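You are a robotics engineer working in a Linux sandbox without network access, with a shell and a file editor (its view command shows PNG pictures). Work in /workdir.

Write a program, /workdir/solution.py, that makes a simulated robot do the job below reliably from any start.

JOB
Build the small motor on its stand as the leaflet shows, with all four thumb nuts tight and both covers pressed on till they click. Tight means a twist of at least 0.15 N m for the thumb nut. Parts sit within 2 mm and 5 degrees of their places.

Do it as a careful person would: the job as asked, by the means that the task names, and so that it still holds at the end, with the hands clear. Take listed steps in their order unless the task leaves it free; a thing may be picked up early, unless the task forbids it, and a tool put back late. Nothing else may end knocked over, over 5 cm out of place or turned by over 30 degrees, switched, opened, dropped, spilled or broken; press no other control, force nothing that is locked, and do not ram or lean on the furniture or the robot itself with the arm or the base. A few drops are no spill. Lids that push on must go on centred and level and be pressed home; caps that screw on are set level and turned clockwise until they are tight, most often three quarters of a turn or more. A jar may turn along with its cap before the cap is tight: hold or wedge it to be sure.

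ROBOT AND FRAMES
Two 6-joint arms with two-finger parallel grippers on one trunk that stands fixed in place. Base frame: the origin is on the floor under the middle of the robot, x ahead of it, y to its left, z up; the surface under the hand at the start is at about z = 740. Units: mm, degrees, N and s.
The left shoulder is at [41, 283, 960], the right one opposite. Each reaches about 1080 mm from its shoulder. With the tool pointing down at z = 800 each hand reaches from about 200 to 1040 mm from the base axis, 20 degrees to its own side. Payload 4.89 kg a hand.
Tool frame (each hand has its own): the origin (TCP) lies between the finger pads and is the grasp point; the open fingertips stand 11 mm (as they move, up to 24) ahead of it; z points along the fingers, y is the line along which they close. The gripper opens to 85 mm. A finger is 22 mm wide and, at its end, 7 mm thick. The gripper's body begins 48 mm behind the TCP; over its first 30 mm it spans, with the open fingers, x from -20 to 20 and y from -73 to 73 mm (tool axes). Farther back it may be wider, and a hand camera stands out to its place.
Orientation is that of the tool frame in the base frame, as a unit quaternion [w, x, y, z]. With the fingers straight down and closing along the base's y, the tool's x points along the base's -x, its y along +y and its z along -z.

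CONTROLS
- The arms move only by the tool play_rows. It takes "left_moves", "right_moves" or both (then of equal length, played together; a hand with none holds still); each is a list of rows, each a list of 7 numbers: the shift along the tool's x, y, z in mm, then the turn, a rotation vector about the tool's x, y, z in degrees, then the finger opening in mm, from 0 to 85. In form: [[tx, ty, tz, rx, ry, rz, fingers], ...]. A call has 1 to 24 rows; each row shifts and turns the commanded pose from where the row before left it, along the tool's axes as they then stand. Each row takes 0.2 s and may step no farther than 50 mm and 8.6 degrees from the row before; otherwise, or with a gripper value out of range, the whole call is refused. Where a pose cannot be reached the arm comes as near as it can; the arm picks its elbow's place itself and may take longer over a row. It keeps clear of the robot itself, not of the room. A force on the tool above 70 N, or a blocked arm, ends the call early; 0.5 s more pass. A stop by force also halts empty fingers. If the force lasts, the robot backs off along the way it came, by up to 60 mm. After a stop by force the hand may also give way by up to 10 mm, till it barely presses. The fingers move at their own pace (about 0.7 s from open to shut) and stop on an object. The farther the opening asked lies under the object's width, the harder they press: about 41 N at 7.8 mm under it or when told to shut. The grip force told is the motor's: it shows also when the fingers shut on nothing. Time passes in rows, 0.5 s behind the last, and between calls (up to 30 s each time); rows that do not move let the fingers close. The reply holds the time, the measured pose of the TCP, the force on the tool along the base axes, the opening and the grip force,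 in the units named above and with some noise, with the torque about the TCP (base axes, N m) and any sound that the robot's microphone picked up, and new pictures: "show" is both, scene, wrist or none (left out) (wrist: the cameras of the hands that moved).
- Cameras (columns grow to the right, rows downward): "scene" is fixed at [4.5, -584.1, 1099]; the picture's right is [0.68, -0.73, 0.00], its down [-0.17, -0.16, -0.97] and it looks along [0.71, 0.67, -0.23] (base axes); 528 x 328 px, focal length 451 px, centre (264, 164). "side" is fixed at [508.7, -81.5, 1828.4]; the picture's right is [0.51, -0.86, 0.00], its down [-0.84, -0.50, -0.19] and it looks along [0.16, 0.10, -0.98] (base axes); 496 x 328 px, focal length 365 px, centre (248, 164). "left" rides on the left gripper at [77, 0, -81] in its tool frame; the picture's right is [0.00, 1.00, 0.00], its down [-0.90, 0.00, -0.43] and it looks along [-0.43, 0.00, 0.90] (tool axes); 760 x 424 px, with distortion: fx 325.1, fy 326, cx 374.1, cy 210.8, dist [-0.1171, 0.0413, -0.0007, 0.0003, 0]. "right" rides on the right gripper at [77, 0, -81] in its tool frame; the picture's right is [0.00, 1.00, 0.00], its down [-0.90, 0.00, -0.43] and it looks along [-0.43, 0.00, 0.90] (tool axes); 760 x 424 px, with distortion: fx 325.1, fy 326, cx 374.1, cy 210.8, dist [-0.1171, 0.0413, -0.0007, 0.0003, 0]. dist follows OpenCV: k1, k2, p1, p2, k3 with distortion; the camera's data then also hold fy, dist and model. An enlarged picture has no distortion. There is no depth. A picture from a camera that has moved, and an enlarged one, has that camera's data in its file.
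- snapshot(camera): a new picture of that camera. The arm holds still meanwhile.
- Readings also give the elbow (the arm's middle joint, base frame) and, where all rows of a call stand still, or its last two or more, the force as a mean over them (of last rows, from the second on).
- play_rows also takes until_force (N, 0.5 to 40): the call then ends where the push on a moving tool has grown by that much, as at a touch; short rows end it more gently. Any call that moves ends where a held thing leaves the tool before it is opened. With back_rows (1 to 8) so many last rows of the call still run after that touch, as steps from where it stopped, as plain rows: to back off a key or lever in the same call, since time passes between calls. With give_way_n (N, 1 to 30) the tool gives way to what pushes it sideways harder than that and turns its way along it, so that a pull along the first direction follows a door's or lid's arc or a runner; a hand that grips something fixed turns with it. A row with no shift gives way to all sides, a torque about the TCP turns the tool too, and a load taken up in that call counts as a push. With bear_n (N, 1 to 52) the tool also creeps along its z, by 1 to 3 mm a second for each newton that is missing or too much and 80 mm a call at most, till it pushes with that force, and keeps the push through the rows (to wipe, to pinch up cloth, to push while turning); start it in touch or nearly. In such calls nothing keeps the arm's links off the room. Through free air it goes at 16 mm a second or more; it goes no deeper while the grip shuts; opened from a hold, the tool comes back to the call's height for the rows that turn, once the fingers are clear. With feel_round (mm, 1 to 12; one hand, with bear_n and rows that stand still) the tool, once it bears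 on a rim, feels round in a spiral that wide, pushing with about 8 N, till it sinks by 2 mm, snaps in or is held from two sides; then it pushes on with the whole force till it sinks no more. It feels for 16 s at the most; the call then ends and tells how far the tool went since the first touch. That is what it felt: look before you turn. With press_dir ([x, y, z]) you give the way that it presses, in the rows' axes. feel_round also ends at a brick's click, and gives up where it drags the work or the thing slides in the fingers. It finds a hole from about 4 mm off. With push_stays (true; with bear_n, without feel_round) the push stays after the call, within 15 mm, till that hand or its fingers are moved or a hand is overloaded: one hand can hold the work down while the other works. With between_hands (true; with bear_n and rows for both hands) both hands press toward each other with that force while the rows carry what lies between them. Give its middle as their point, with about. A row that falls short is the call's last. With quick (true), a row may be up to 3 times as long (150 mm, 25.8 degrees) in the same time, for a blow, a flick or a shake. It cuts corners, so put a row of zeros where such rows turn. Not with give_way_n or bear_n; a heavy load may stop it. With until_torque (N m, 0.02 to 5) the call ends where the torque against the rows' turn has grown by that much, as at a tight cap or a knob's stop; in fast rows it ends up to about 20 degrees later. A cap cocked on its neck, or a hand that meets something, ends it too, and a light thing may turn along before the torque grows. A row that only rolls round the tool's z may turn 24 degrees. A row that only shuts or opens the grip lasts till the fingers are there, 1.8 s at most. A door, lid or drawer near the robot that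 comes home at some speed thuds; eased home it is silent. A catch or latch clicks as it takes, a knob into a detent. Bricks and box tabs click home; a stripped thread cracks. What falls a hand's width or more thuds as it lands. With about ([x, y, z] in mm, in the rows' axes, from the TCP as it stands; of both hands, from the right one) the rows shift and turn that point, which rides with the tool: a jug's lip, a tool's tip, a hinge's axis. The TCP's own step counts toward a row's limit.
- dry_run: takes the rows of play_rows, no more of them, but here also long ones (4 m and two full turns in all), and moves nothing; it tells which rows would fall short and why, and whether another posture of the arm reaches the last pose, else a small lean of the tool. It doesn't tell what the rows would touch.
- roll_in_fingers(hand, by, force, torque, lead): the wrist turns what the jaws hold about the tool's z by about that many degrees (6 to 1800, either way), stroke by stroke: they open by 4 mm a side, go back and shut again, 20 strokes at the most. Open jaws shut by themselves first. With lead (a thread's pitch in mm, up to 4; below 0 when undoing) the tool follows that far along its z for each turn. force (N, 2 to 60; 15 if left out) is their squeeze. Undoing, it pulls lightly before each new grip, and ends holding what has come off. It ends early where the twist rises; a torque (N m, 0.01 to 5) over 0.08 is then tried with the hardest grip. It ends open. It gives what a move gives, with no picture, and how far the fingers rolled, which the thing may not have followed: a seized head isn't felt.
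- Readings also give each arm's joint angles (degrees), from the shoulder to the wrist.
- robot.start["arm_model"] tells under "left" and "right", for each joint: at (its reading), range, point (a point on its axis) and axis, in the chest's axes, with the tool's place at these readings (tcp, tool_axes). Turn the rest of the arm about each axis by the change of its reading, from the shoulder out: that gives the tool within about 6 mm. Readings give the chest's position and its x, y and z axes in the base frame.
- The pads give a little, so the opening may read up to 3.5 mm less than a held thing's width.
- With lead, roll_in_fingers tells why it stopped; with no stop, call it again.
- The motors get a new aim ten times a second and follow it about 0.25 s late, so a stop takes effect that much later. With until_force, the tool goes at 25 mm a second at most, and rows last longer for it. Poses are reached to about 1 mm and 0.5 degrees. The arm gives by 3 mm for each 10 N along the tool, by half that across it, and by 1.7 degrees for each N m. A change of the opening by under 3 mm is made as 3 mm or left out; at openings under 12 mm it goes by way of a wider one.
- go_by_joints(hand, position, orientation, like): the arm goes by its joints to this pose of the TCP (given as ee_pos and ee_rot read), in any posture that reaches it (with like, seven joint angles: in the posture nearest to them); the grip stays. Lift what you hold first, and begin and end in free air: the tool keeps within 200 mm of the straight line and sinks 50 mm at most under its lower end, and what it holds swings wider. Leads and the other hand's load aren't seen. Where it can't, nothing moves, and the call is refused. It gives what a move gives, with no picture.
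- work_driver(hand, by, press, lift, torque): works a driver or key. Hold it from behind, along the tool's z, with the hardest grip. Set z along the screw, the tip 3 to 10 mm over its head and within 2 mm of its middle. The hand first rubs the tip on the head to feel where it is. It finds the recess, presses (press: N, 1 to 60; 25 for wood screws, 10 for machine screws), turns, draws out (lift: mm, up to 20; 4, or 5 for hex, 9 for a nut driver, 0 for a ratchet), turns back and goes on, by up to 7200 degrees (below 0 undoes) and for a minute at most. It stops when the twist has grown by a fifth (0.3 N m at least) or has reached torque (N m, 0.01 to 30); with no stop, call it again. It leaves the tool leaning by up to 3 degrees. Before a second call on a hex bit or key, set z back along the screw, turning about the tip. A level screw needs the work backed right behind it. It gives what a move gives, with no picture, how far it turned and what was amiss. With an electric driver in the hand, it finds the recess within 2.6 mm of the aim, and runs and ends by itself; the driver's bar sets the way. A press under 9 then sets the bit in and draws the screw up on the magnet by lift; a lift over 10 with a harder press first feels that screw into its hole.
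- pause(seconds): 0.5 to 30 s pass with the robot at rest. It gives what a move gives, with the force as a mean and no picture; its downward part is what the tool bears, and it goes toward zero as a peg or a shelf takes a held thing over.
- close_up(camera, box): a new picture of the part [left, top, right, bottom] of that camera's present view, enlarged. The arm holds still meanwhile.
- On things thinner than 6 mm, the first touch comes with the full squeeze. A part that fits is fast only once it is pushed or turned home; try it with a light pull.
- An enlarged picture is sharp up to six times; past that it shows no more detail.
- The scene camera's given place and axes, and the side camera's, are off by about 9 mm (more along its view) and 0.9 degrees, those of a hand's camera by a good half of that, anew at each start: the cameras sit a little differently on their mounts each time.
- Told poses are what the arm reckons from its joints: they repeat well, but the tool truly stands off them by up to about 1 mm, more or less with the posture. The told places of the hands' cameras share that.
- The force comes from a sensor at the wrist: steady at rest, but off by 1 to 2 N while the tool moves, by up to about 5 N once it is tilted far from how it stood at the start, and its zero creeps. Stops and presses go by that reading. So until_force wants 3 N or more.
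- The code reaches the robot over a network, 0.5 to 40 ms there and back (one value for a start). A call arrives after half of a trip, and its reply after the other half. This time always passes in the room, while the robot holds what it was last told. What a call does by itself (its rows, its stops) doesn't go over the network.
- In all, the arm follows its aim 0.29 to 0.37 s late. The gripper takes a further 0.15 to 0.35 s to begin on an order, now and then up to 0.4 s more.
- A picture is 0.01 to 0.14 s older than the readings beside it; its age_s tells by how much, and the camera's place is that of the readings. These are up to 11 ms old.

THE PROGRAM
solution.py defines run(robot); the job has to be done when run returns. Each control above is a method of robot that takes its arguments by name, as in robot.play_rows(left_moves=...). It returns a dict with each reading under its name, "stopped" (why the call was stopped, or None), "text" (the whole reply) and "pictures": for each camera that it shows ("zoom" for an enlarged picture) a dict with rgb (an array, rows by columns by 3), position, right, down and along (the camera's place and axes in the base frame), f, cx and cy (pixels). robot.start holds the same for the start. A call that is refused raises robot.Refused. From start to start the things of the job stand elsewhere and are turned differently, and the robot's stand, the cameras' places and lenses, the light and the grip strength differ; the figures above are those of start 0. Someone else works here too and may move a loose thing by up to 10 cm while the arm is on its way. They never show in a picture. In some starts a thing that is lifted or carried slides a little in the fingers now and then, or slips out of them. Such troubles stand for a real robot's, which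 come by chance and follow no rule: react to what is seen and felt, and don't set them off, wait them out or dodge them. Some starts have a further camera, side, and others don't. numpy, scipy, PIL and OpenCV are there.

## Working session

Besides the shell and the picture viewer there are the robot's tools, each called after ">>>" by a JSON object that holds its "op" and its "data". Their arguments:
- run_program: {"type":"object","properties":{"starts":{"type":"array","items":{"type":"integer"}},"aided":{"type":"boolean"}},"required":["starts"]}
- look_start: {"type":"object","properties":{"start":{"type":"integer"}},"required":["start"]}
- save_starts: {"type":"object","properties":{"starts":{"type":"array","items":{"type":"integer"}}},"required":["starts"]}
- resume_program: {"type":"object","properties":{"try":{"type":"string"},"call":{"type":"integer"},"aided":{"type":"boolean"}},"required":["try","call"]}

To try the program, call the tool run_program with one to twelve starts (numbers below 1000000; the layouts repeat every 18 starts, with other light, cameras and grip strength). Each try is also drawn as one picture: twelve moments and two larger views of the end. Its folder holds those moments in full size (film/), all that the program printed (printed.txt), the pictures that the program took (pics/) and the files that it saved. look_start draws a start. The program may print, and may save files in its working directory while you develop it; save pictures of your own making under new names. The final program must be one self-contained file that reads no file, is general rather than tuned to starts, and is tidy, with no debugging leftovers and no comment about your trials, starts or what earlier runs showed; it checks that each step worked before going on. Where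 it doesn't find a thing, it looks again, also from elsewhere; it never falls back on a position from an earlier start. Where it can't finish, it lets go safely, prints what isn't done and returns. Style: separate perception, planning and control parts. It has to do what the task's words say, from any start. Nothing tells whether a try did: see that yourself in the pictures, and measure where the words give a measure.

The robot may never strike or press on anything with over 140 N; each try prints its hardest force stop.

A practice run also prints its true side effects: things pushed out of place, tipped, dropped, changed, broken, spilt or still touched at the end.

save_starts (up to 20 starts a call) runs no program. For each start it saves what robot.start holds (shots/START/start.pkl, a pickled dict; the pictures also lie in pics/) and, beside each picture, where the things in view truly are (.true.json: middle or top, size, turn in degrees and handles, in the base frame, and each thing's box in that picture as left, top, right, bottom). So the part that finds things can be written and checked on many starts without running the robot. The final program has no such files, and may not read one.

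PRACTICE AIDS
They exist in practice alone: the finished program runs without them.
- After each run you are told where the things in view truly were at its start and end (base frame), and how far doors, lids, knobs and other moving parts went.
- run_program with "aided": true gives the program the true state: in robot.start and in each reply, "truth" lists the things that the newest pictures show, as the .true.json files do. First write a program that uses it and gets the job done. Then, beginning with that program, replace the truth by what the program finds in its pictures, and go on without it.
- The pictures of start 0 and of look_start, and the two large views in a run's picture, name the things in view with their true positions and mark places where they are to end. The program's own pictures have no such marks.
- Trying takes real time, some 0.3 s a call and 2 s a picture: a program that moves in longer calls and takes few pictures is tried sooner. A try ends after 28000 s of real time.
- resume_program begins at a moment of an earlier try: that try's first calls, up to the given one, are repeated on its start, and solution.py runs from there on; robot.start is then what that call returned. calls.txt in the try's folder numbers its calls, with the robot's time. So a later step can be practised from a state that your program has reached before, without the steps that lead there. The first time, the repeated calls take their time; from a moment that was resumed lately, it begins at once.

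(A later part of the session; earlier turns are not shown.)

```bash
cd /workdir; cat dev/src/40_planning.py dev/src/50_control.py
```

```text
# =================================================================================================
# Planning: where the parts go, what the arms reach, and how to hold a part
# =================================================================================================

@dataclass(eq=False)
class Seat:
    """A part's place in the stand's frame."""
    kind: Kind
    at: tuple
    entry: float  # how far above its place the part first meets the motor
    rest: float = 0.0  # how far above its place the fingers leave it
    firm: bool = True  # whether it is lowered till it bears; the terminal box would tip the loose shield
    depth: float = np.inf  # how far below its top there is room for the fingertips
    yaw: float = 0.0

    def pose(self, stand):
        return stand @ upright(self.at, self.yaw)


CROSSWISE = [RODS[k] for k in (0, 2, 1, 3)]
SEATS = [Seat(BLOCK, (BOX_X, -14.3, -3.5), 12.3, 1.2, False, 11.0, -90.0),
         Seat(CAPACITOR, (BOX_X, 11.5, -3.5), 12.3, 1.2, False, 12.0, -90.0),
         Seat(LID, (BOX_X, 0, 0.5), 10.0, 4.5, False, yaw=-90.0),
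         Seat(BEARING, (0, 0, 0), 7.5, 3.8, False, 5.0),
         Seat(STATOR, (0, 0, 0), 3.0),
         Seat(ROTOR, (0, 0, -30), 42.0),
         Seat(BEARING, (0, 0, 64.3), 38.0),
         Seat(SHIELD, (0, 0, 60.6), 32.5),
         *[Seat(SLEEVE, (*at, 71.6), 24.5) for at in CROSSWISE],
         *[Seat(NUT, (*at, 83.6), 12.5, 4.4) for at in CROSSWISE],
         Seat(WHEEL, (0, 0, 84.5), 18.0),
         Seat(COVER, (0, 0, 71.6), 12.5, 2.5)]

SIDES = {"left": 1.0, "right": -1.0}
UPPER_ARM, FOREARM, WRIST_OFFSET, WRIST_LINK, WRIST_TO_TCP = 425.0, 392.0, 134.0, 100.0, 242.0


def arm_posture(side, tool):
    """For a tool pose: the reach to spare, the wrist's roll, and points along the forearm and wrist."""
    sign = SIDES[side]
    shoulder = vec(60, 420 * sign, 960)
    wrist = tool.p - WRIST_TO_TCP * tool.R[:, 2]
    d = wrist - shoulder
    bearing = np.arctan2(d[1], d[0]) + sign * np.arcsin(min(WRIST_OFFSET / np.hypot(d[0], d[1]), 1))
    left = vec(-np.sin(bearing), np.cos(bearing), 0)
    link = unit(np.cross(tool.R[:, 2], left))
    bend = wrist - WRIST_LINK * link
    end = bend + sign * WRIST_OFFSET * left
    span = np.linalg.norm(end - shoulder)
    along = (end - shoulder) / span
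    foot = (span ** 2 + UPPER_ARM ** 2 - FOREARM ** 2) / (2 * span)
    elbow = shoulder + foot * along + np.sqrt(max(UPPER_ARM ** 2 - foot ** 2, 0)) * np.cross(along, left)
    roll = np.degrees(np.arctan2(-link @ tool.R[:, 1], -link @ tool.R[:, 0]))
    knots = [elbow, end, bend, wrist, tool.p - 150 * tool.R[:, 2]]
    links = np.vstack([np.linspace(a, b, n) for a, b, n in zip(knots, knots[1:], (12, 5, 4, 4))])
    return UPPER_ARM + FOREARM - span, roll, links


def reaches(side, tool, spare=6.0):
    margin, roll, _ = arm_posture(side, tool)
    return margin >= spare and abs(roll) <= 166


@functools.lru_cache(None)
def hand_points(opening):
    """Points over the outside of the hand, in the tool frame."""
    points = []
    for k, solid in enumerate(hand_solids(opening)):
        spacing = 5.5 if k < 6 else 10.0
        for z in np.linspace(solid.low, solid.high, int((solid.high - solid.low) / (1.8 * spacing)) + 2):
            if isinstance(solid, Tube):
                points.append(ring(solid.radius, z)[::4, :3])
            else:
                points += [frame(solid.half_x, solid.half_y, z, solid.at, spacing=spacing)[:, :3], solid.hull()]
    return np.unique(np.vstack(points).round(1), axis=0)


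def clearance(side, tool, opening, obstacles, enough=25.0):
    """The least distance from the hand and the arm to the obstacles."""
    hand = tool.apply(hand_points(round(opening)))
    links = arm_posture(side, tool)[2]
    least = min(enough, hand[hand[:, 2].argsort()[len(hand) // 4], 2] - TABLE_Z)
    for shape, pose in obstacles:
        least = min(least, shape.distance(pose.local(links)).min() - 55)
        if shape.distance(pose.local(tool.p - 45 * tool.R[:, 2])) < 125 + least:
            least = min(least, shape.distance(pose.local(hand)).min())
    return least


def way(side, a, b, count):
    """Tool poses from a to b, turning the way round that the wrist's range allows."""
    yaws = [hand_yaw(pose.R) for pose in (a, b)]
    leans = [turn(z=-yaw) @ pose.R for yaw, pose in zip(yaws, (a, b))]
    swing = wrap(yaws[1] - yaws[0])
    roll = arm_posture(side, b)[1] - arm_posture(side, a)[1]
    swing += 360 * round((roll - swing) / 360)
    tip = turn_vector(leans[1] @ leans[0].T)
    count = count(np.hypot(abs(swing) + np.linalg.norm(tip) / 2, np.linalg.norm(tip))) if callable(count) else count
    return [Pose(a.p + s * (b.p - a.p), turn(z=yaws[0] + s * swing) @ turn(*(s * tip)) @ leans[0])
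            for s in np.arange(1, count + 1) / count]


@dataclass
class Grip:
    """A way to hold a part: the part's pose in the tool frame, and its width between the pads."""
    side: str
    lean: float
    held: Pose
    width: float
    depth: float

    @property
    def opening(self):
        return min(self.width + 14, 85.0)

    def tool(self, part_pose):
        return part_pose @ self.held.inverse()


def make_grip(side, top, depth, width, yaw=0.0, lean=0.0, aside=0.0):
    """A grip from above on a thing as high as top, the hand turned by yaw against it and shifted aside."""
    R, offset = hand_down(yaw, lean), min(6.0, lean / 3) + aside
    height = top - depth + (11 - offset) * np.sin(np.radians(lean))
    return Grip(side, lean, Pose(UP * height - R @ vec(offset, 0, fingertip(width)), R).inverse(), width, depth)


def grips_on(kind, side, lean, depth):
    for yaw in (0, 90, 180, 270) if kind.period else (0,):
        width = kind.widths[0 if yaw % 180 or not kind.period else 1]
        for aside in (0.0, -4.0, 4.0) if kind in (BLOCK, CAPACITOR) else (0.0,):
            yield make_grip(side, kind.height, min(depth, kind.depth), width, yaw, lean, aside), abs(aside) / 2


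CARRY_Z = 900.0  # a carried part's foot passes above all that stands on the bench
HOVER_Z = 928.0  # and so do an empty hand's tips, with its TCP at this height
LEANS = (0.0, 4.0, 8.0, 14.0, 22.0, 30.0, 36.0, 44.0)
ANY_YAW = np.arange(-165, 166, 15)


def lifted(part_pose, height=CARRY_Z):
    return part_pose.raised(max(height - part_pose.p[2], 12.0))


def stance_cost(grip, part_pose, obstacles, opening, least=2.0):
    """How awkward it is to hold a part at this pose, coming from above; None if it can't be done."""
    low, high = grip.tool(part_pose), grip.tool(lifted(part_pose))
    if not (reaches(grip.side, low) and reaches(grip.side, high, 3.0)):
        return None
    room = clearance(grip.side, low, opening, obstacles)
    if room >= least:
        room = min(room, clearance(grip.side, high, opening, obstacles) + 10)
    if room < least:
        return None
    return 60 / (room + 1) + abs(hand_yaw(low.R)) / 45 + 30 / (arm_posture(grip.side, low)[0] + 5)


def best_stance(grip, part_pose, yaws, obstacles, opening):
    """Of the part's pose turned by each of the yaws, the least awkward: (cost, pose), or None."""
    best, poses = None, [part_pose.nudged(vec(0, 0, 0, 0, 0, yaw)) for yaw in yaws]
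    for pose in sorted(poses, key=lambda p: abs(hand_yaw(grip.tool(p).R))):
        if best is None or abs(hand_yaw(grip.tool(pose).R)) / 45 + 2.3 < best[0]:
            cost = stance_cost(grip, pose, obstacles, opening)
            if cost is not None and (best is None or cost < best[0]):
                best = (cost, pose)
    return best


@dataclass
class Plan:
    """One hand takes a part from source to goal; a round part counts as turned so as to suit the grip."""
    part: Part
    grip: Grip
    source: Pose
    goal: Pose
    cost: float


def plan_carry(part, goal, goal_yaws, obstacles, depth=np.inf, leans=LEANS):
    """The best way for one hand to take a part to the goal, turned by one of goal_yaws; None if there is none."""
    best, source_yaws = None, (0.0,) if part.kind.period else ANY_YAW - part.pose.yaw
    for lean, side in itertools.product(leans, SIDES):
        if best is not None and lean / 2 + 4.6 > best.cost:
            break
        for grip, penalty in grips_on(part.kind, side, lean, depth):
            end = best_stance(grip, goal, goal_yaws, obstacles, min(grip.width + 8, 85))
            start = end and best_stance(grip, part.pose, source_yaws, obstacles, grip.opening)
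            if start:
                cost = start[0] + end[0] + lean / 2 + penalty
                path = way(side, grip.tool(lifted(start[1])), grip.tool(lifted(end[1])), 8)
                if (best is None or cost < best.cost) and all(reaches(side, pose, 1.0) for pose in path):
                    best = Plan(part, grip, start[1], end[1], cost)
    return best


def plan_fitting(part, seat, stand, obstacles, leans=LEANS):
    yaws = np.arange(0, 360, seat.kind.period) if seat.kind.period else ANY_YAW
    return plan_carry(part, seat.pose(stand).raised(seat.rest), yaws, obstacles, seat.depth, leans)


def free_spots(kind, near, stand, obstacles, count=6):
    """Places on the bench with room for a part and for the fingers round it, the handiest first."""
    points = np.array([stand.apply((x, y, 8 - STAND_HEIGHT)) for x in range(-170, 81, 10)
                       for y in range(-380, 381, 10)])
    room = np.min([shape.distance(pose.local(points + UP * z)) for shape, pose in obstacles for z in (0, 45)], 0)
    room -= kind.radius
    merit = np.minimum(room, 70) - np.linalg.norm((points - near)[:, :2], axis=1) / 6
    spots = []
    for k in np.argsort(-merit):
        if room[k] > 25 and len(spots) < count and all(np.linalg.norm(points[k] - spot) > 55 for spot in spots):
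            spots.append(points[k])
    return [upright((*spot[:2], stand.p[2] - STAND_HEIGHT)) for spot in spots]


def plan_relay(part, seat, stand, obstacles):
    """A way to bring a part to a place on the bench from which an upright hand can fit it; or None."""
    best = None
    for spot in free_spots(part.kind, vec(680, 0, TABLE_Z), stand, obstacles):
        first = plan_carry(part, spot, ANY_YAW[1::2], obstacles)
        second = first and plan_fitting(Part(part.kind, first.goal), seat, stand, obstacles, LEANS[:4])
        if second:
            first.cost += second.cost
            if best is not None:
                return min(best, first, key=lambda plan: plan.cost)
            best = first
    return best


def plan_press(top, sides, obstacles):
    """The grip of shut fingers on a top face, and the face's pose turned to suit it; None if out of reach."""
    for lean, side in itertools.product(LEANS[:4], sides):
        grip = make_grip(side, 0.0, 0.0, 0.0, 0.0, lean)
        stance = best_stance(grip, top, ANY_YAW, obstacles, 0.0)
        if stance:
            return grip, stance[1]
    return None


LID_POINT, RIM_POINT = vec(BOX_X, 0, 28.5), vec(18, 0, 7.5)


def lid_press_pose(stand, yaw, lean):
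    """The wide-open hand with one fingertip on the lid and the other on the far rim of the bearing's seat."""
    span = RIM_POINT - LID_POINT
    R = turn(y=np.degrees(np.arctan2(-span[2], span[0]))) @ hand_down(yaw, lean)
    lift = 11 * abs(np.sin(np.radians(lean)))
    return stand @ Pose(LID_POINT + 45.5 * unit(span) + UP * lift - R[:, 2] * fingertip(85.0), R)


def plan_lid_press(stand, sides):
    """(side, yaw, lean) for that press, or None."""
    for lean, side, way_round in itertools.product((0.0, 4.0, 8.0), sides, (-1, 1)):
        yaw, tip = 90 * way_round * SIDES[side], -lean * way_round
        tool = lid_press_pose(stand, yaw, tip)
        if reaches(side, tool, 8.0) and reaches(side, tool.raised(HOVER_Z - tool.p[2]), -25.0):
            return side, yaw, tip
    return None


@dataclass
class Stroke:
    """One clockwise swing of the hand about a nut's axis."""
    grip: Grip
    first: float
    last: float

    def poses(self, axis, step):
        """Tool poses from the first yaw to the last, at most step degrees apart."""
        yaws = np.linspace(self.first, self.last, int(np.ceil((self.first - self.last) / step)) + 1)
        return [self.grip.tool(upright(axis, yaw)) for yaw in yaws]


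def plan_stroke(axis, sides, obstacles):
    """The longest swing about a seated nut; far from the robot the hand has to lean and swings less far."""
    best, best_merit = None, 0.0
    for lean, side in itertools.product((0.0, 5.0, 9.0, 14.0, 20.0), sides):
        grip = make_grip(side, NUT.height, 7.5, NUT.widths[0], 0.0, lean)
        yaws = np.arange(162, -163, -9) - arm_posture(side, grip.tool(upright(axis)))[1]
        tools = [grip.tool(upright(axis, yaw)) for yaw in yaws]
        free = [reaches(side, tool, 4.0) and clearance(side, tool, grip.width + 9, obstacles) > 1.5 for tool in tools]
        for (run,) in ndimage.find_objects(ndimage.label(free)[0]):
            stroke = Stroke(grip, yaws[run.start], yaws[run.stop - 1])
            if stroke.first - stroke.last - 3 * lean > best_merit:
                best, best_merit = stroke, stroke.first - stroke.last - 3 * lean
        if best_merit > 200:
            break
    return best

# =================================================================================================
# Control: one arm with its gripper and camera
# =================================================================================================

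STILL = np.zeros(6)


class Trouble(Exception):
    """A step went wrong in a way that the caller may put right."""


class Dropped(Trouble):
    """The held part has left the fingers."""


class Arm:
    def __init__(self, robot, side):
        self.robot, self.side = robot, side
        self.lens = robot.start["pictures"][side]
        self.mount = Pose()  # the camera's true pose against its told one
        self.bias = np.zeros(3)  # the TCP as the camera's data tell it, against the arm's reading
        self.stand = None  # the stand as this arm sees it
        self.holding = 0.0  # the width of what the fingers hold
        self.chance = np.random.default_rng(0)
        self.take(robot.start)
        self.opening = min(self.width, 85.0)
        self.view(self.lens)

    def take(self, reply):
        w, x, y, z = reply[f"{self.side}_ee_rot"]
        self.reading = Pose(reply[f"{self.side}_ee_pos"], Rotation.from_quat([x, y, z, w]).as_matrix())
        self.force = vec(*reply[f"{self.side}_ft_force"])
        self.torque = vec(*reply[f"{self.side}_wrist_torque"])
        self.width = reply[f"{self.side}_width"]
        self.reply = reply
        return reply

    @property
    def tool(self):
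        return self.reading.shifted(self.bias)

    def play(self, rows, **options):
        """Plays rows of shift and turn; returns why they were stopped, or None."""
        for first in range(0, len(rows), 24):
            moves = [[float(v) for v in (*row, self.opening)] for row in rows[first:first + 24]]
            stopped = self.take(self.robot.play_rows(**{f"{self.side}_moves": moves}, **options))["stopped"]
            if self.holding and (self.width < self.holding - 4 or "left the tool" in (stopped or "")):
                self.holding = 0.0
                raise Dropped("it slipped out of the fingers")
            if stopped:
                return stopped
        return None

    def wait(self, rows=2, **options):
        return self.play([STILL] * rows, **options)

    def move(self, *targets, step=45.0, rest=1, **options):
        """Moves the tool straight from target to target, by at most step mm a row, and lets it come to rest."""
        here, rows = self.tool, []
        for target in targets:
            distance = np.linalg.norm(target.p - here.p)
            for pose in way(self.side, here, target, lambda swing: int(max(distance / step, swing / 8.4)) + 1):
                rows.append(np.concatenate([here.local(pose.p), turn_vector(here.R.T @ pose.R)]))
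                here = pose
        return self.play(rows + [STILL] * rest, **options)

    def shift(self, shift, step=45.0, **options):
        """Shifts the commanded pose along the base axes, whatever the tool bears against."""
        count = int(np.linalg.norm(shift) / step) + 1
        return self.play([np.concatenate([self.tool.R.T @ shift / count, np.zeros(3)])] * count, **options)

    def settle(self, target, within=0.35, tries=6):
        """The joints move in small steps, so the tool is nudged until it happens to stand close enough."""
        for k in range(tries):
            miss = target.p - self.tool.p
            twist = turn_vector(self.tool.R.T @ target.R)
            if np.hypot(*miss[:2]) < within and abs(miss[2]) < 1.0 and np.linalg.norm(twist) < 0.4:
                return
            gain, dither = (1.0, 0.0) if k == 0 else (0.6, 0.06)
            twist = gain * twist + dither * self.chance.normal(size=3)
            self.play([np.concatenate([gain * self.tool.R.T @ miss, twist])])

    def set_opening(self, opening, rest=0):
        self.opening, self.holding = float(np.clip(opening, 0, 85)), 0.0
        self.wait(1 + rest)

    def view(self, picture):
        view = View(picture, self.mount)
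        view.tool = view.told @ CAMERA_MOUNT.inverse()
        view.screens = [(Shape([], hand_solids(self.width)[:8]), view.tool)]
        self.bias = view.tool.p - self.reading.p
        return view

    def snapshot(self):
        return self.view(self.robot.snapshot(camera=self.side)["pictures"][self.side])

    def close_up(self, box):
        return self.view(self.robot.close_up(camera=self.side, box=[int(v) for v in box])["pictures"]["zoom"])

    def look_at(self, points, margin=6.0):
        """An enlarged picture that shows these points and so many mm around them."""
        view = View(self.lens)
        view.pose = self.tool @ CAMERA_MOUNT @ self.mount
        pixels, size = view.project(points), vec(*view.rgb.shape[1::-1])
        low, high = pixels.min(0), pixels.max(0)
        share = np.clip(((high - low + 2 * margin * view.scale(np.mean(points, 0))) / size).max(), 1 / 5.5, 0.95)
        corner = np.clip((low + high - share * size) / 2, 0, size - share * size)
        return self.close_up([*corner, *(corner + share * size)])
```

```bash
cd /workdir; cat dev/src/60_job.py; cat dev/x3.py; cat dev/dbg.py dev/build.py
```

```text
# =================================================================================================
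# The job
# =================================================================================================

class Bench:
    """What is known of the things on the bench."""

    def __init__(self):
        self.stand = self.leaflet = self.post = None
        self.loose = []
        self.fitted = []  # the seats that have their parts

    def motor(self, stand):
        return [(STAND, stand)] + [(seat.kind.shape, seat.pose(stand)) for seat in self.fitted]

    def fixtures(self, stand=None):
        things = self.motor(stand or self.stand)
        if self.leaflet:
            things += [(LEAFLET_SHEET, self.leaflet @ LEAFLET_FRONT), (LEAFLET_FLOOR, self.leaflet)]
        return things + ([(POST.shape, self.post)] if self.post else [])

    def obstacles(self, without=None):
        return self.fixtures() + [(part.kind.shape, part.pose) for part in self.loose if part is not without]

    def missing(self):
        return [kind for kind in KINDS if kind.count > sum(p.kind is kind for p in self.loose + self.fitted)]

    def update(self, view):
        """Takes in what a wide picture shows."""
        view.screens = view.screens + self.fixtures()
        colours = colour_map(view)
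        self.loose = [part for part in self.loose if not has_gone(view, colours, part)]
        for seen in detect(view, KINDS + [POST] * (self.post is None)):
            known = [p for p in self.loose if np.linalg.norm((p.pose.p - seen.pose.p)[:2]) < 6 + p.kind.radius / 2]
            if seen.kind is POST:
                self.post = seen.pose
            elif known and known[0].kind is seen.kind:
                known[0].pose, known[0].score = seen.pose, seen.score
            elif not known or seen.score > known[0].score:
                self.loose = [p for p in self.loose if p not in known] + [seen]


class Builder:
    def __init__(self, robot):
        self.robot = robot
        self.arms = {side: Arm(robot, side) for side in SIDES}
        self.bench = Bench()

    # ---- getting about

    def way_up(self, arm):
        return [arm.tool.raised(HOVER_Z - arm.tool.p[2])] if arm.tool.p[2] < HOVER_Z - 3 else []

    def park(self, arm):
        home = Pose((560, 640 * SIDES[arm.side], 1000), hand_down())
        if np.linalg.norm(arm.tool.p - home.p) > 30:
            arm.move(*self.way_up(arm), home, rest=0)

    def travel(self, arm, target):
        """Takes the empty hand to a pose at a safe height, with the other one out of the way."""
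        for other in self.arms.values():
            if other is not arm:
                self.park(other)
        arm.move(*self.way_up(arm), target)

    def look_from(self, arm, spot, height, yaw=0.0):
        """Brings the hand as near to this place as it reaches, the camera first."""
        shoulder = vec(60, 420 * SIDES[arm.side], height)
        for back, lean in itertools.product(range(0, 500, 20), (0.0, 8.0)):
            p = vec(*spot[:2], height)
            tool = Pose(p + back * unit(shoulder - p), hand_down(yaw, lean))
            if reaches(arm.side, tool, 10):
                self.travel(arm, tool)
                return

    # ---- getting to know the bench

    def calibrate(self, arm):
        """Finds how the camera truly sits on the hand, from its own pads."""
        pads = []
        for opening in (85.0, 12.0):
            if abs(arm.width - opening) > 1:
                arm.set_opening(opening, rest=2)
            view = arm.close_up((190, 205, 570, 417))
            view.screens = []
            pads.append((view, pad_shape(arm.width)))
        arm.opening = 85.0
        arm.mount = fit_mount(pads)
        return pads

    def find_stand_with(self, arm, pads):
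        """Finds the stand as this arm sees it, and the camera's mount more exactly."""
        views, guess = [], self.bench.stand
        for yaw in (30 * SIDES[arm.side], -30 * SIDES[arm.side]):
            self.look_from(arm, guess.p + (10, 0, 0), 950, yaw)
            views.append(arm.look_at(guess.apply(Block(48, 48, -5, ROD_TOP).hull()), 8))
        stand = search(views[0], STAND, guess, 16, 2, (-4, -2, 0, 2, 4))[0]
        fit = fit_edges(lambda x: [(v, v.told @ arm.mount.nudged(x), s, v.tool) for v, s in pads]
                        + [(v, v.told @ arm.mount.nudged(x), STAND, stand.nudged(x[6:])) for v in views],
                        (1, 1, 1, 0.5, 0.5, 0.5, 3, 3, 2, 0, 0, 2), (3.0, 2.0) + FINE)
        arm.mount, arm.stand = arm.mount.nudged(fit.values), stand.nudged(fit.values[6:])
        note("joint", arm.side, arm.mount, fit.support, arm.stand)
        return fit.support

    def overview(self, arm, dx, dy):
        self.look_from(arm, self.bench.stand.p + (dx, dy, 0), 1060)
        return arm.close_up((140, 0, 620, 268))

    def start(self):
        bench, left, right = self.bench, self.arms["left"], self.arms["right"]
        score, bench.stand = max((find_stand(arm.view(arm.lens)) for arm in (left, right)), key=lambda f: f[0])
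        note("stand", score, bench.stand)
        if score < 0.85:
            self.look_from(left, (680, 100), 1060)
            score, bench.stand = find_stand(left.snapshot())
            note("stand", score, bench.stand)
        views = [self.overview(right, -130, -270)]
        pads = self.calibrate(right)
        views.append(self.overview(right, 70, -270))
        self.find_stand_with(right, pads)
        for view in views:
            view.pose = view.told @ right.mount
        more = [self.overview(left, -130, 290)]
        pads = self.calibrate(left)
        more.append(self.overview(left, 70, 290))
        self.find_stand_with(left, pads)
        for view in more:
            view.pose = view.told @ left.mount
        bench.stand = left.stand
        more.append(self.overview(left, 70, 0))
        score, bench.leaflet = find_leaflet(left.snapshot(), bench.stand)
        note("leaflet", score, bench.stand.local(bench.leaflet.p), bench.leaflet.yaw)
        more.append(self.overview(left, -130, 0))
        for view in more + views:
            bench.update(view)
        note("missing", bench.missing(), bench.post, "parts", [(p.kind, p.pose.p[:2].round(), p.score) for p in bench.loose])

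    # ---- taking a part

    def choose(self, seat):
        bench, plans = self.bench, []
        period = seat.kind.period
        yaws = np.arange(0, 360, period) if period else np.arange(-165, 166, 15)
        for part in bench.loose:
            if part.kind is seat.kind:
                plan = plan_carry(part, seat.pose(bench.stand).raised(seat.let_go), yaws, bench.obstacles(part),
                                  bench.obstacles(part))
                if plan:
                    plans.append((plan, part))
        return min(plans, key=lambda found: found[0].cost)

    def see_held(self, arm, kind, held, spread):
        view = arm.look_at(hull(kind, arm.tool @ held))
        pivot = Pose((0, 0, fingertip(arm.width) - kind.depth / 2))
        moved = lambda x: pivot.nudged(x) @ pivot.inverse() @ held
        fit = fit_edges(lambda x: [(view, view.pose, kind.shape, view.tool @ moved(x))], spread, (2.0,) + FINE)
        note("held", fit.values, fit.support, fit.count)
        return moved(fit.values)

    def look_round(self, arm, spot):
        self.look_from(arm, spot, 1030)
        self.bench.update(arm.close_up((140, 0, 620, 268)))
        note("parts", [(p.kind, p.pose.p[:2].round(), p.score) for p in self.bench.loose
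                       if np.linalg.norm((p.pose.p - spot)[:2]) < 150], "missing", self.bench.missing())

    def pick(self, part, plan):
        arm, grip, kind = self.arms[plan.grip.side], plan.grip, part.kind
        note("plan", kind, grip.side, "lean", grip.lean, "width", grip.width, grip.tool(plan.source), grip.tool(plan.goal), plan.cost)
        arm.opening = grip.opening
        tool = grip.tool(plan.source)
        self.travel(arm, tool.raised(max(HOVER_Z - tool.p[2], kind.depth + 25)))
        pose = upright((*plan.source.p[:2], arm.stand.p[2] - STAND_HEIGHT), plan.source.yaw)
        for margin in (30, 8) if kind is STATOR else (30,):
            view = arm.look_at(hull(kind, pose), margin)
            fit = fit_on_bench([view], kind, pose, 5.0)
            note("on bench", fit.pose, fit.support, fit.count)
            if fit.support < 0.45:
                self.look_round(arm, pose.p)
                raise Trouble("it isn't where it was")
            pose = fit.pose
            tool = grip.tool(pose)
            arm.move(tool.raised(kind.depth + 5), step=30, rest=kind is STATOR)
        if kind is STATOR:
            arm.settle(tool.raised(kind.depth + 5))
        stopped = arm.move(tool, step=5, rest=0, until_force=6)
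        note("down", stopped, arm.tool.p - tool.p, arm.force)
        arm.set_opening(0)
        note("shut", arm.width, arm.reply[f"{arm.side}_grasp_force"], arm.force, arm.tool.p - tool.p)
        if abs(arm.width - grip.width) > 4:
            arm.set_opening(grip.opening)
            self.look_round(arm, pose.p)
            raise Trouble("the fingers missed it")
        arm.holding = arm.width
        held = arm.tool.inverse() @ pose
        held.p[1] = 0
        self.bench.loose.remove(part)
        return arm, self.see_held(arm, kind, held, (1, 0.3, 0.4, 0, 0, 1.5 * bool(kind.period)))

    def over_seat(self, arm, held, seat, plan):
        """Carries the part to just above its seat; returns the pose at which it is seated, and the hold."""
        kind = seat.kind
        goal = seat.pose(arm.stand).nudged(vec(0, 0, 0, 0, 0, plan.goal.yaw - seat.pose(self.bench.stand).yaw))
        way_there = [lifted(arm.tool @ held), lifted(goal), goal.raised(seat.entry + 12)]
        arm.move(*[pose @ held.inverse() for pose in way_there], step=30)
        held = self.see_held(arm, kind, held, (0.5, 0.3, 0.3, 0.3, 0.3, 1.0 * bool(kind.period)))
        view = arm.look_at(arm.stand.apply(Block(48, 48, -5, ROD_TOP).hull()), 8)
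        view.screens += [(kind.shape, view.tool @ held)] + self.bench.motor(arm.stand)[1:]
        fit = fit_pose([view], STAND, arm.stand, (1, 1, 0.5, 0, 0, 0.3), (2.0,) + FINE)
        note("stand here", fit.values, fit.support, fit.count)
        return goal.shifted(fit.values[:3] * (fit.count > 150)), held

    def lower(self, arm, tool, step, force=4.0):
        stopped = arm.shift(UP * (tool.p[2] - arm.tool.p[2]), step, until_force=force)
        return stopped is not None

    def put_in(self, arm, held, seat, goal):
        tool = goal @ held.inverse()
        arm.move(tool.raised(seat.entry + 2.5), step=6, rest=0)
        arm.settle(tool.raised(seat.entry + 2.5))
        note("above", arm.tool.p - tool.p, arm.force)
        felt = 0
        for _ in range(6):
            height = arm.tool.p[2] - tool.p[2]
            stops = [seat.entry - 3, 3, -1.0 if seat.at[0] == BOX_X else -8]
            goal_height = next(h for h in stops if h < height - 1.2) if height - 1.2 > stops[-1] else None
            if goal_height is None:
                break
            touched = self.lower(arm, tool.raised(goal_height), 4 if goal_height == 3 else 1.5)
            note("lower", goal_height, touched, arm.tool.p - tool.p, arm.force)
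            if touched:
                if arm.tool.p[2] - tool.p[2] < seat.let_go + 3 or felt >= 2:
                    break
                felt += 1
                arm.wait(3, bear_n=8, feel_round=3)
                note("felt", arm.tool.p - tool.p, arm.force, arm.reply["stopped"], arm.reply["text"].split("chest axes")[-1][50:])
        return tool

    def fetch(self, seat):
        for attempt in range(4):
            try:
                plan, part = self.choose(seat)
                arm, held = self.pick(part, plan)
                return (arm, *self.over_seat(arm, held, seat, plan))
            except Dropped as trouble:
                note("TROUBLE", trouble)
                arm.opening = 85.0
                self.look_round(arm, arm.tool.p)
            except Trouble as trouble:
                note("TROUBLE", trouble)

    def press(self, arm, seat, goal, opening):
        top = goal.raised(seat.kind.height)
        tool = Pose(top.p - arm.tool.R[:, 2] * fingertip(opening), arm.tool.R)
        arm.move(tool.raised(max(arm.tool.p[2] - tool.p[2], 0) + seat.kind.depth + 6), step=15, rest=0)
        arm.set_opening(opening)
        stopped = arm.move(tool.raised(-12), step=3, rest=0, until_force=5)
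        note("top touch", bool(stopped), arm.tool.p - tool.p, arm.force)
        for force in (15, 40):
            arm.wait(3, bear_n=force)
            note("top pressed", force, arm.tool.p - tool.p, arm.force, arm.reply["text"].split("heard")[1:])

    def check_stand(self, arm):
        view = arm.look_at(arm.stand.apply(Block(70, 48, -5, 96, (-20, 0)).hull()), 8)
        view.screens += self.bench.motor(arm.stand)[1:]
        fit = fit_pose([view], STAND, arm.stand, (3, 1, 2, 1, 4, 1), (4, 3, 2) + FINE)
        note("shield", fit.values, fit.support, fit.count)

    def press_lid(self, arm):
        stand = arm.stand
        near, far = stand.apply((-73, 0, 26.5)), stand.apply((17.5, 0, 7.5))
        along = unit(far - near)
        roll = np.degrees(np.arcsin(-along[2]))
        R = stand.R @ turn(y=roll) @ hand_down(-90 * SIDES[arm.side])
        tool = Pose(near + 42.5 * along - R[:, 2] * fingertip(85), R)
        arm.opening = 85.0
        self.travel(arm, tool.raised(HOVER_Z - tool.p[2]))
        self.check_stand(arm)
        arm.move(tool.raised(8), step=25)
        f0, m0 = arm.force.copy(), arm.torque.copy()
        note("touch", self.lower(arm, tool.raised(-4), 1.5), arm.tool.p - tool.p)
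        total = np.zeros(6)
        for lid in (10, 18, 25, 31, 37, 42, 46, 47):
            F, M = arm.force - f0, arm.torque - m0
            a, b = near - arm.tool.p, far - arm.tool.p
            middle = (a + b) / 2
            moment = M[1] - (middle[2] * F[0] - middle[0] * F[2]) / 1000
            on_lid = F[2] / 2 + moment / 0.0905
            note("press", lid, "on lid", on_lid, arm.tool.p - tool.p, turn_vector(arm.tool.R @ R.T), F, M, arm.width, arm.reply["text"].split("heard")[1:])
            if "heard" in arm.reply["text"]:
                break
            want, want_moment = 1.42 * lid, 0.58 * lid * 0.04525
            step = np.concatenate([vec(0.12 * F[0], 0.12 * F[1], -0.38 * (want - F[2])), vec(0, -1.6 * (want_moment - moment), 0)])
            total += step
            arm.play([np.concatenate([R.T @ step[:3], R.T @ step[3:]])])
        arm.close_up((60, 60, 700, 417))
        arm.play([np.concatenate([R.T @ -total[:3], R.T @ -total[3:]]) / 3] * 3)
        arm.move(*self.way_up(arm), step=30)
        self.check_stand(arm)

    def build(self, seats=SEATS):
        if self.bench.stand is None:
            self.start()
            checkpoint(self, "start")
        for seat in seats:
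            if seat not in self.bench.fitted:
                arm, goal, held = self.fetch(seat)
                self.state = (arm, held, seat, goal)
                checkpoint(self, "over " + seat.kind.name)
                if seat.kind is NUT:
                    return
                tool = self.put_in(arm, held, seat, goal)
                self.see_held(arm, seat.kind, held, (1, 0.3, 1, 0.5, 1.5, 1.5 * bool(seat.kind.period)))
                if arm.tool.p[2] - tool.p[2] > max(seat.entry - 2, 6):
                    return
                arm.set_opening(arm.width + 8)
                if seat.kind is BEARING:
                    self.press(arm, seat, goal, 14 if seat.at[2] > 30 else 0)
                arm.opening = 85.0 if seat.kind is STATOR else arm.opening
                arm.move(*self.way_up(arm), step=30)
                self.bench.fitted.append(seat)
                arm.look_at(hull(seat.kind, goal), 25)
                checkpoint(self, "done " + seat.kind.name)
                if seat.kind is LID:
                    self.press_lid(arm)


def run(robot):
    Builder(robot).build()
def txt(arm): return ' | '.join(l for l in arm.reply['text'].splitlines() if not l.startswith(('left_','right_','chest','t:')))
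def main(b):
    arm,held,seat,goal=b.state
    tool=goal@held.inverse()
    arm.move(tool.raised(14.5),step=6,rest=0); arm.settle(tool.raised(14.5))
    note('above',arm.tool.p-tool.p,arm.force,arm.torque)
    t=b.lower(arm,tool.raised(-1),1.2)
    note('touch',t,arm.tool.p-tool.p,arm.force,arm.torque)
    arm.look_at(hull(NUT,arm.tool@held),10)
    for k in range(3):
        st=arm.play([vec(0,0,0,0,0,12)]*4,bear_n=4,until_torque=0.1)
        note('turn',st,arm.tool.p-tool.p,hand_yaw(arm.tool.R),arm.force,arm.torque,txt(arm))
        if st: break
    arm.look_at(hull(NUT,arm.tool@held),10)
    arm.holding=0
    for k,(by,lead) in enumerate([(360,0.8),(720,0.8),(1800,0.8),(1800,0.8),(1800,0.8)]):
        r=arm.take(b.robot.roll_in_fingers(hand=arm.side,by=by,force=15,torque=0.25,lead=lead))
        note('roll',r['t'],r['stopped'],arm.tool.p-tool.p,hand_yaw(arm.tool.R),arm.width,arm.force,arm.torque,txt(arm))
        v=arm.look_at(hull(NUT,goal.raised(5)),14)
        fit=fit_pose([v],NUT.shape,search(v,NUT.shape,goal.raised(6),8,.5,axes=np.array([[0,0,1.],[0,.01,0]]))[0],(.2,.2,3,0,0,0))
        note('nut at',fit.pose.p-goal.p,fit.support)
        if fit.pose.p[2]-goal.p[2]<0.6 and k>0: break
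    arm.opening=arm.width
    arm.move(*b.way_up(arm),step=30)
    b.bench.fitted.append(seat)
    checkpoint(b,'nut done')
    SEATS[-2].at=(0,0,84.5); SEATS[-2].entry=18
    for seat in SEATS[-2:]:
        arm,goal,held=b.fetch(seat)
        b.state=(arm,held,seat,goal)
        checkpoint(b,'over '+seat.kind.name)
        if seat.kind is COVER:
            seat.entry=32
        tool=b.put_in(arm,held,seat,goal)
        b.see_held(arm,seat.kind,held,(1,.3,1,.5,1.5,0))
        arm.set_opening(arm.width+8)
        if seat.kind is COVER: 
            v=arm.look_at(hull(seat.kind,goal),25)
            b.press(arm,seat,goal.raised(max(arm.tool.p[2]-tool.p[2],0)),0)
        arm.move(*b.way_up(arm),step=30)
        b.bench.fitted.append(seat)
        arm.look_at(hull(seat.kind,goal),25)
        checkpoint(b,'done '+seat.kind.name)
import pickle, io, base64, time, zlib, traceback
np.set_printoptions(precision=2,suppress=True,linewidth=200)
_LOG=[]; _CALLS=[0]; _T0=time.time(); _REC=[]; _B=[None]
def _fmt(x):
    if isinstance(x,Pose): return f"<{x.p} r{turn_vector(x.R) if x.R[2,2]>0 else turn_vector(x.R@hand_down().T)}>"
    if isinstance(x,(float,np.floating)): return f"{x:.2f}"
    if isinstance(x,(list,tuple)): return '('+' '.join(map(_fmt,x))+')'
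    if isinstance(x,Kind): return x.name
    return str(x)
def note(*a):
    with open('log.txt','a') as f: f.write(f"[{_CALLS[0]}] "+' '.join(map(_fmt,a))+'\n')
def _named(): return {**{('k',k.name):k for k in KINDS+[POST]},**{('s',i):s for i,s in enumerate(SEATS)}}
class _P(pickle.Pickler):
    def persistent_id(self,o):
        if isinstance(o,_Robot): return ('robot',)
        if isinstance(o,(Kind,Seat)):
            for k,v in _named().items():
                if v is o: return k
        if isinstance(o,np.ndarray) and o.size>100000: return ('img',o.shape)
class _U(pickle.Unpickler):
    def persistent_load(self,k): return self.robot if k[0]=='robot' else np.zeros(k[1],'u1') if k[0]=='img' else _named()[k]
    def find_class(self,m,n): return globals()[n] if n in globals() and not m.startswith('numpy') else super().find_class(m,n)
def checkpoint(b,name):
    import sys,types
    m=sys.modules.get(Pose.__module__)
    if m is None or getattr(m,'Pose',None) is not Pose:
        m=types.ModuleType(Pose.__module__); m.__dict__.update(globals()); sys.modules[Pose.__module__]=m
    f=io.BytesIO(); _P(f).dump((_CALLS[0],b)); open(f'ck_{_CALLS[0]:04d}.pkl','wb').write(zlib.compress(f.getvalue()))
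    note('CHECKPOINT',name,'real',time.time()-_T0,'cpu',time.process_time())
class _Robot:
    def __init__(s,r): s._r=r; s.start=r.start; s.Refused=r.Refused
    def __getattr__(s,n):
        f=getattr(s._r,n)
        def call(**k):
            t0=time.time(); r=f(**k); _CALLS[0]+=1
            with open('replies.txt','a') as o:
                o.write(f"[{_CALLS[0]}] {n} real={time.time()-t0:.1f} "+' '.join(f"{a}={(str(len(v))+'x'+str(np.round(np.sum(v,0)[:6],2))+str(v[-1][6])) if a.endswith('moves') else v}" for a,v in k.items())+'\n'+'\n'.join('    '+l for l in r.get('text','').splitlines() if not any(w in l for w in('joint angles','elbow','chest')))+'\n')
            for c,p in (r.get('pictures') or {}).items():
                cv2.imwrite(f'p{_CALLS[0]:04d}.png',p['rgb'][...,::-1]); _REC.append(0)
                pickle.dump({a:b for a,b in p.items() if a!='rgb'},open(f'p{_CALLS[0]:04d}.cam','wb'))
            return r
        return call
def run(robot):
    r=_Robot(robot)
    if CK:
        u=_U(io.BytesIO(zlib.decompress(base64.b64decode(CK)))); u.robot=r; _CALLS[0],b=u.load()
    else: b=Builder(r)
    try: main(b)
    except Exception: note(traceback.format_exc()); print(traceback.format_exc()[-1500:])
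    note('END real',time.time()-_T0,'cpu',time.process_time())
def main(b): b.build()
"""build.py [-final] [-ck FILE] tails...   lines holding only a note(...) call are dropped in the final build"""
import glob,sys,re,base64,ast
a=sys.argv[1:]
s=''.join(open(f).read() for f in sorted(glob.glob('/workdir/dev/src/*.py')))
if a[:1]==['-final']:
    drop=set()
    for n in ast.walk(ast.parse(s)):
        if isinstance(n,ast.Expr) and isinstance(n.value,ast.Call) and getattr(n.value.func,'id','') in('note','checkpoint'):
            drop|=set(range(n.lineno,n.end_lineno+1))
    s=''.join(l for k,l in enumerate(s.splitlines(True),1) if k not in drop)
else:
    ck=None
    if a[:1]==['-ck']: ck=open(glob.glob(a[1])[0],'rb').read(); a=a[2:]
    s+='\nCK=%r\n'%(ck and base64.b64encode(ck))
    for t in ['dbg']+a: s+='\n'+open(f'/workdir/dev/{t}.py').read()
open('/workdir/solution.py','w').write(s); compile(s,'s','exec')
```

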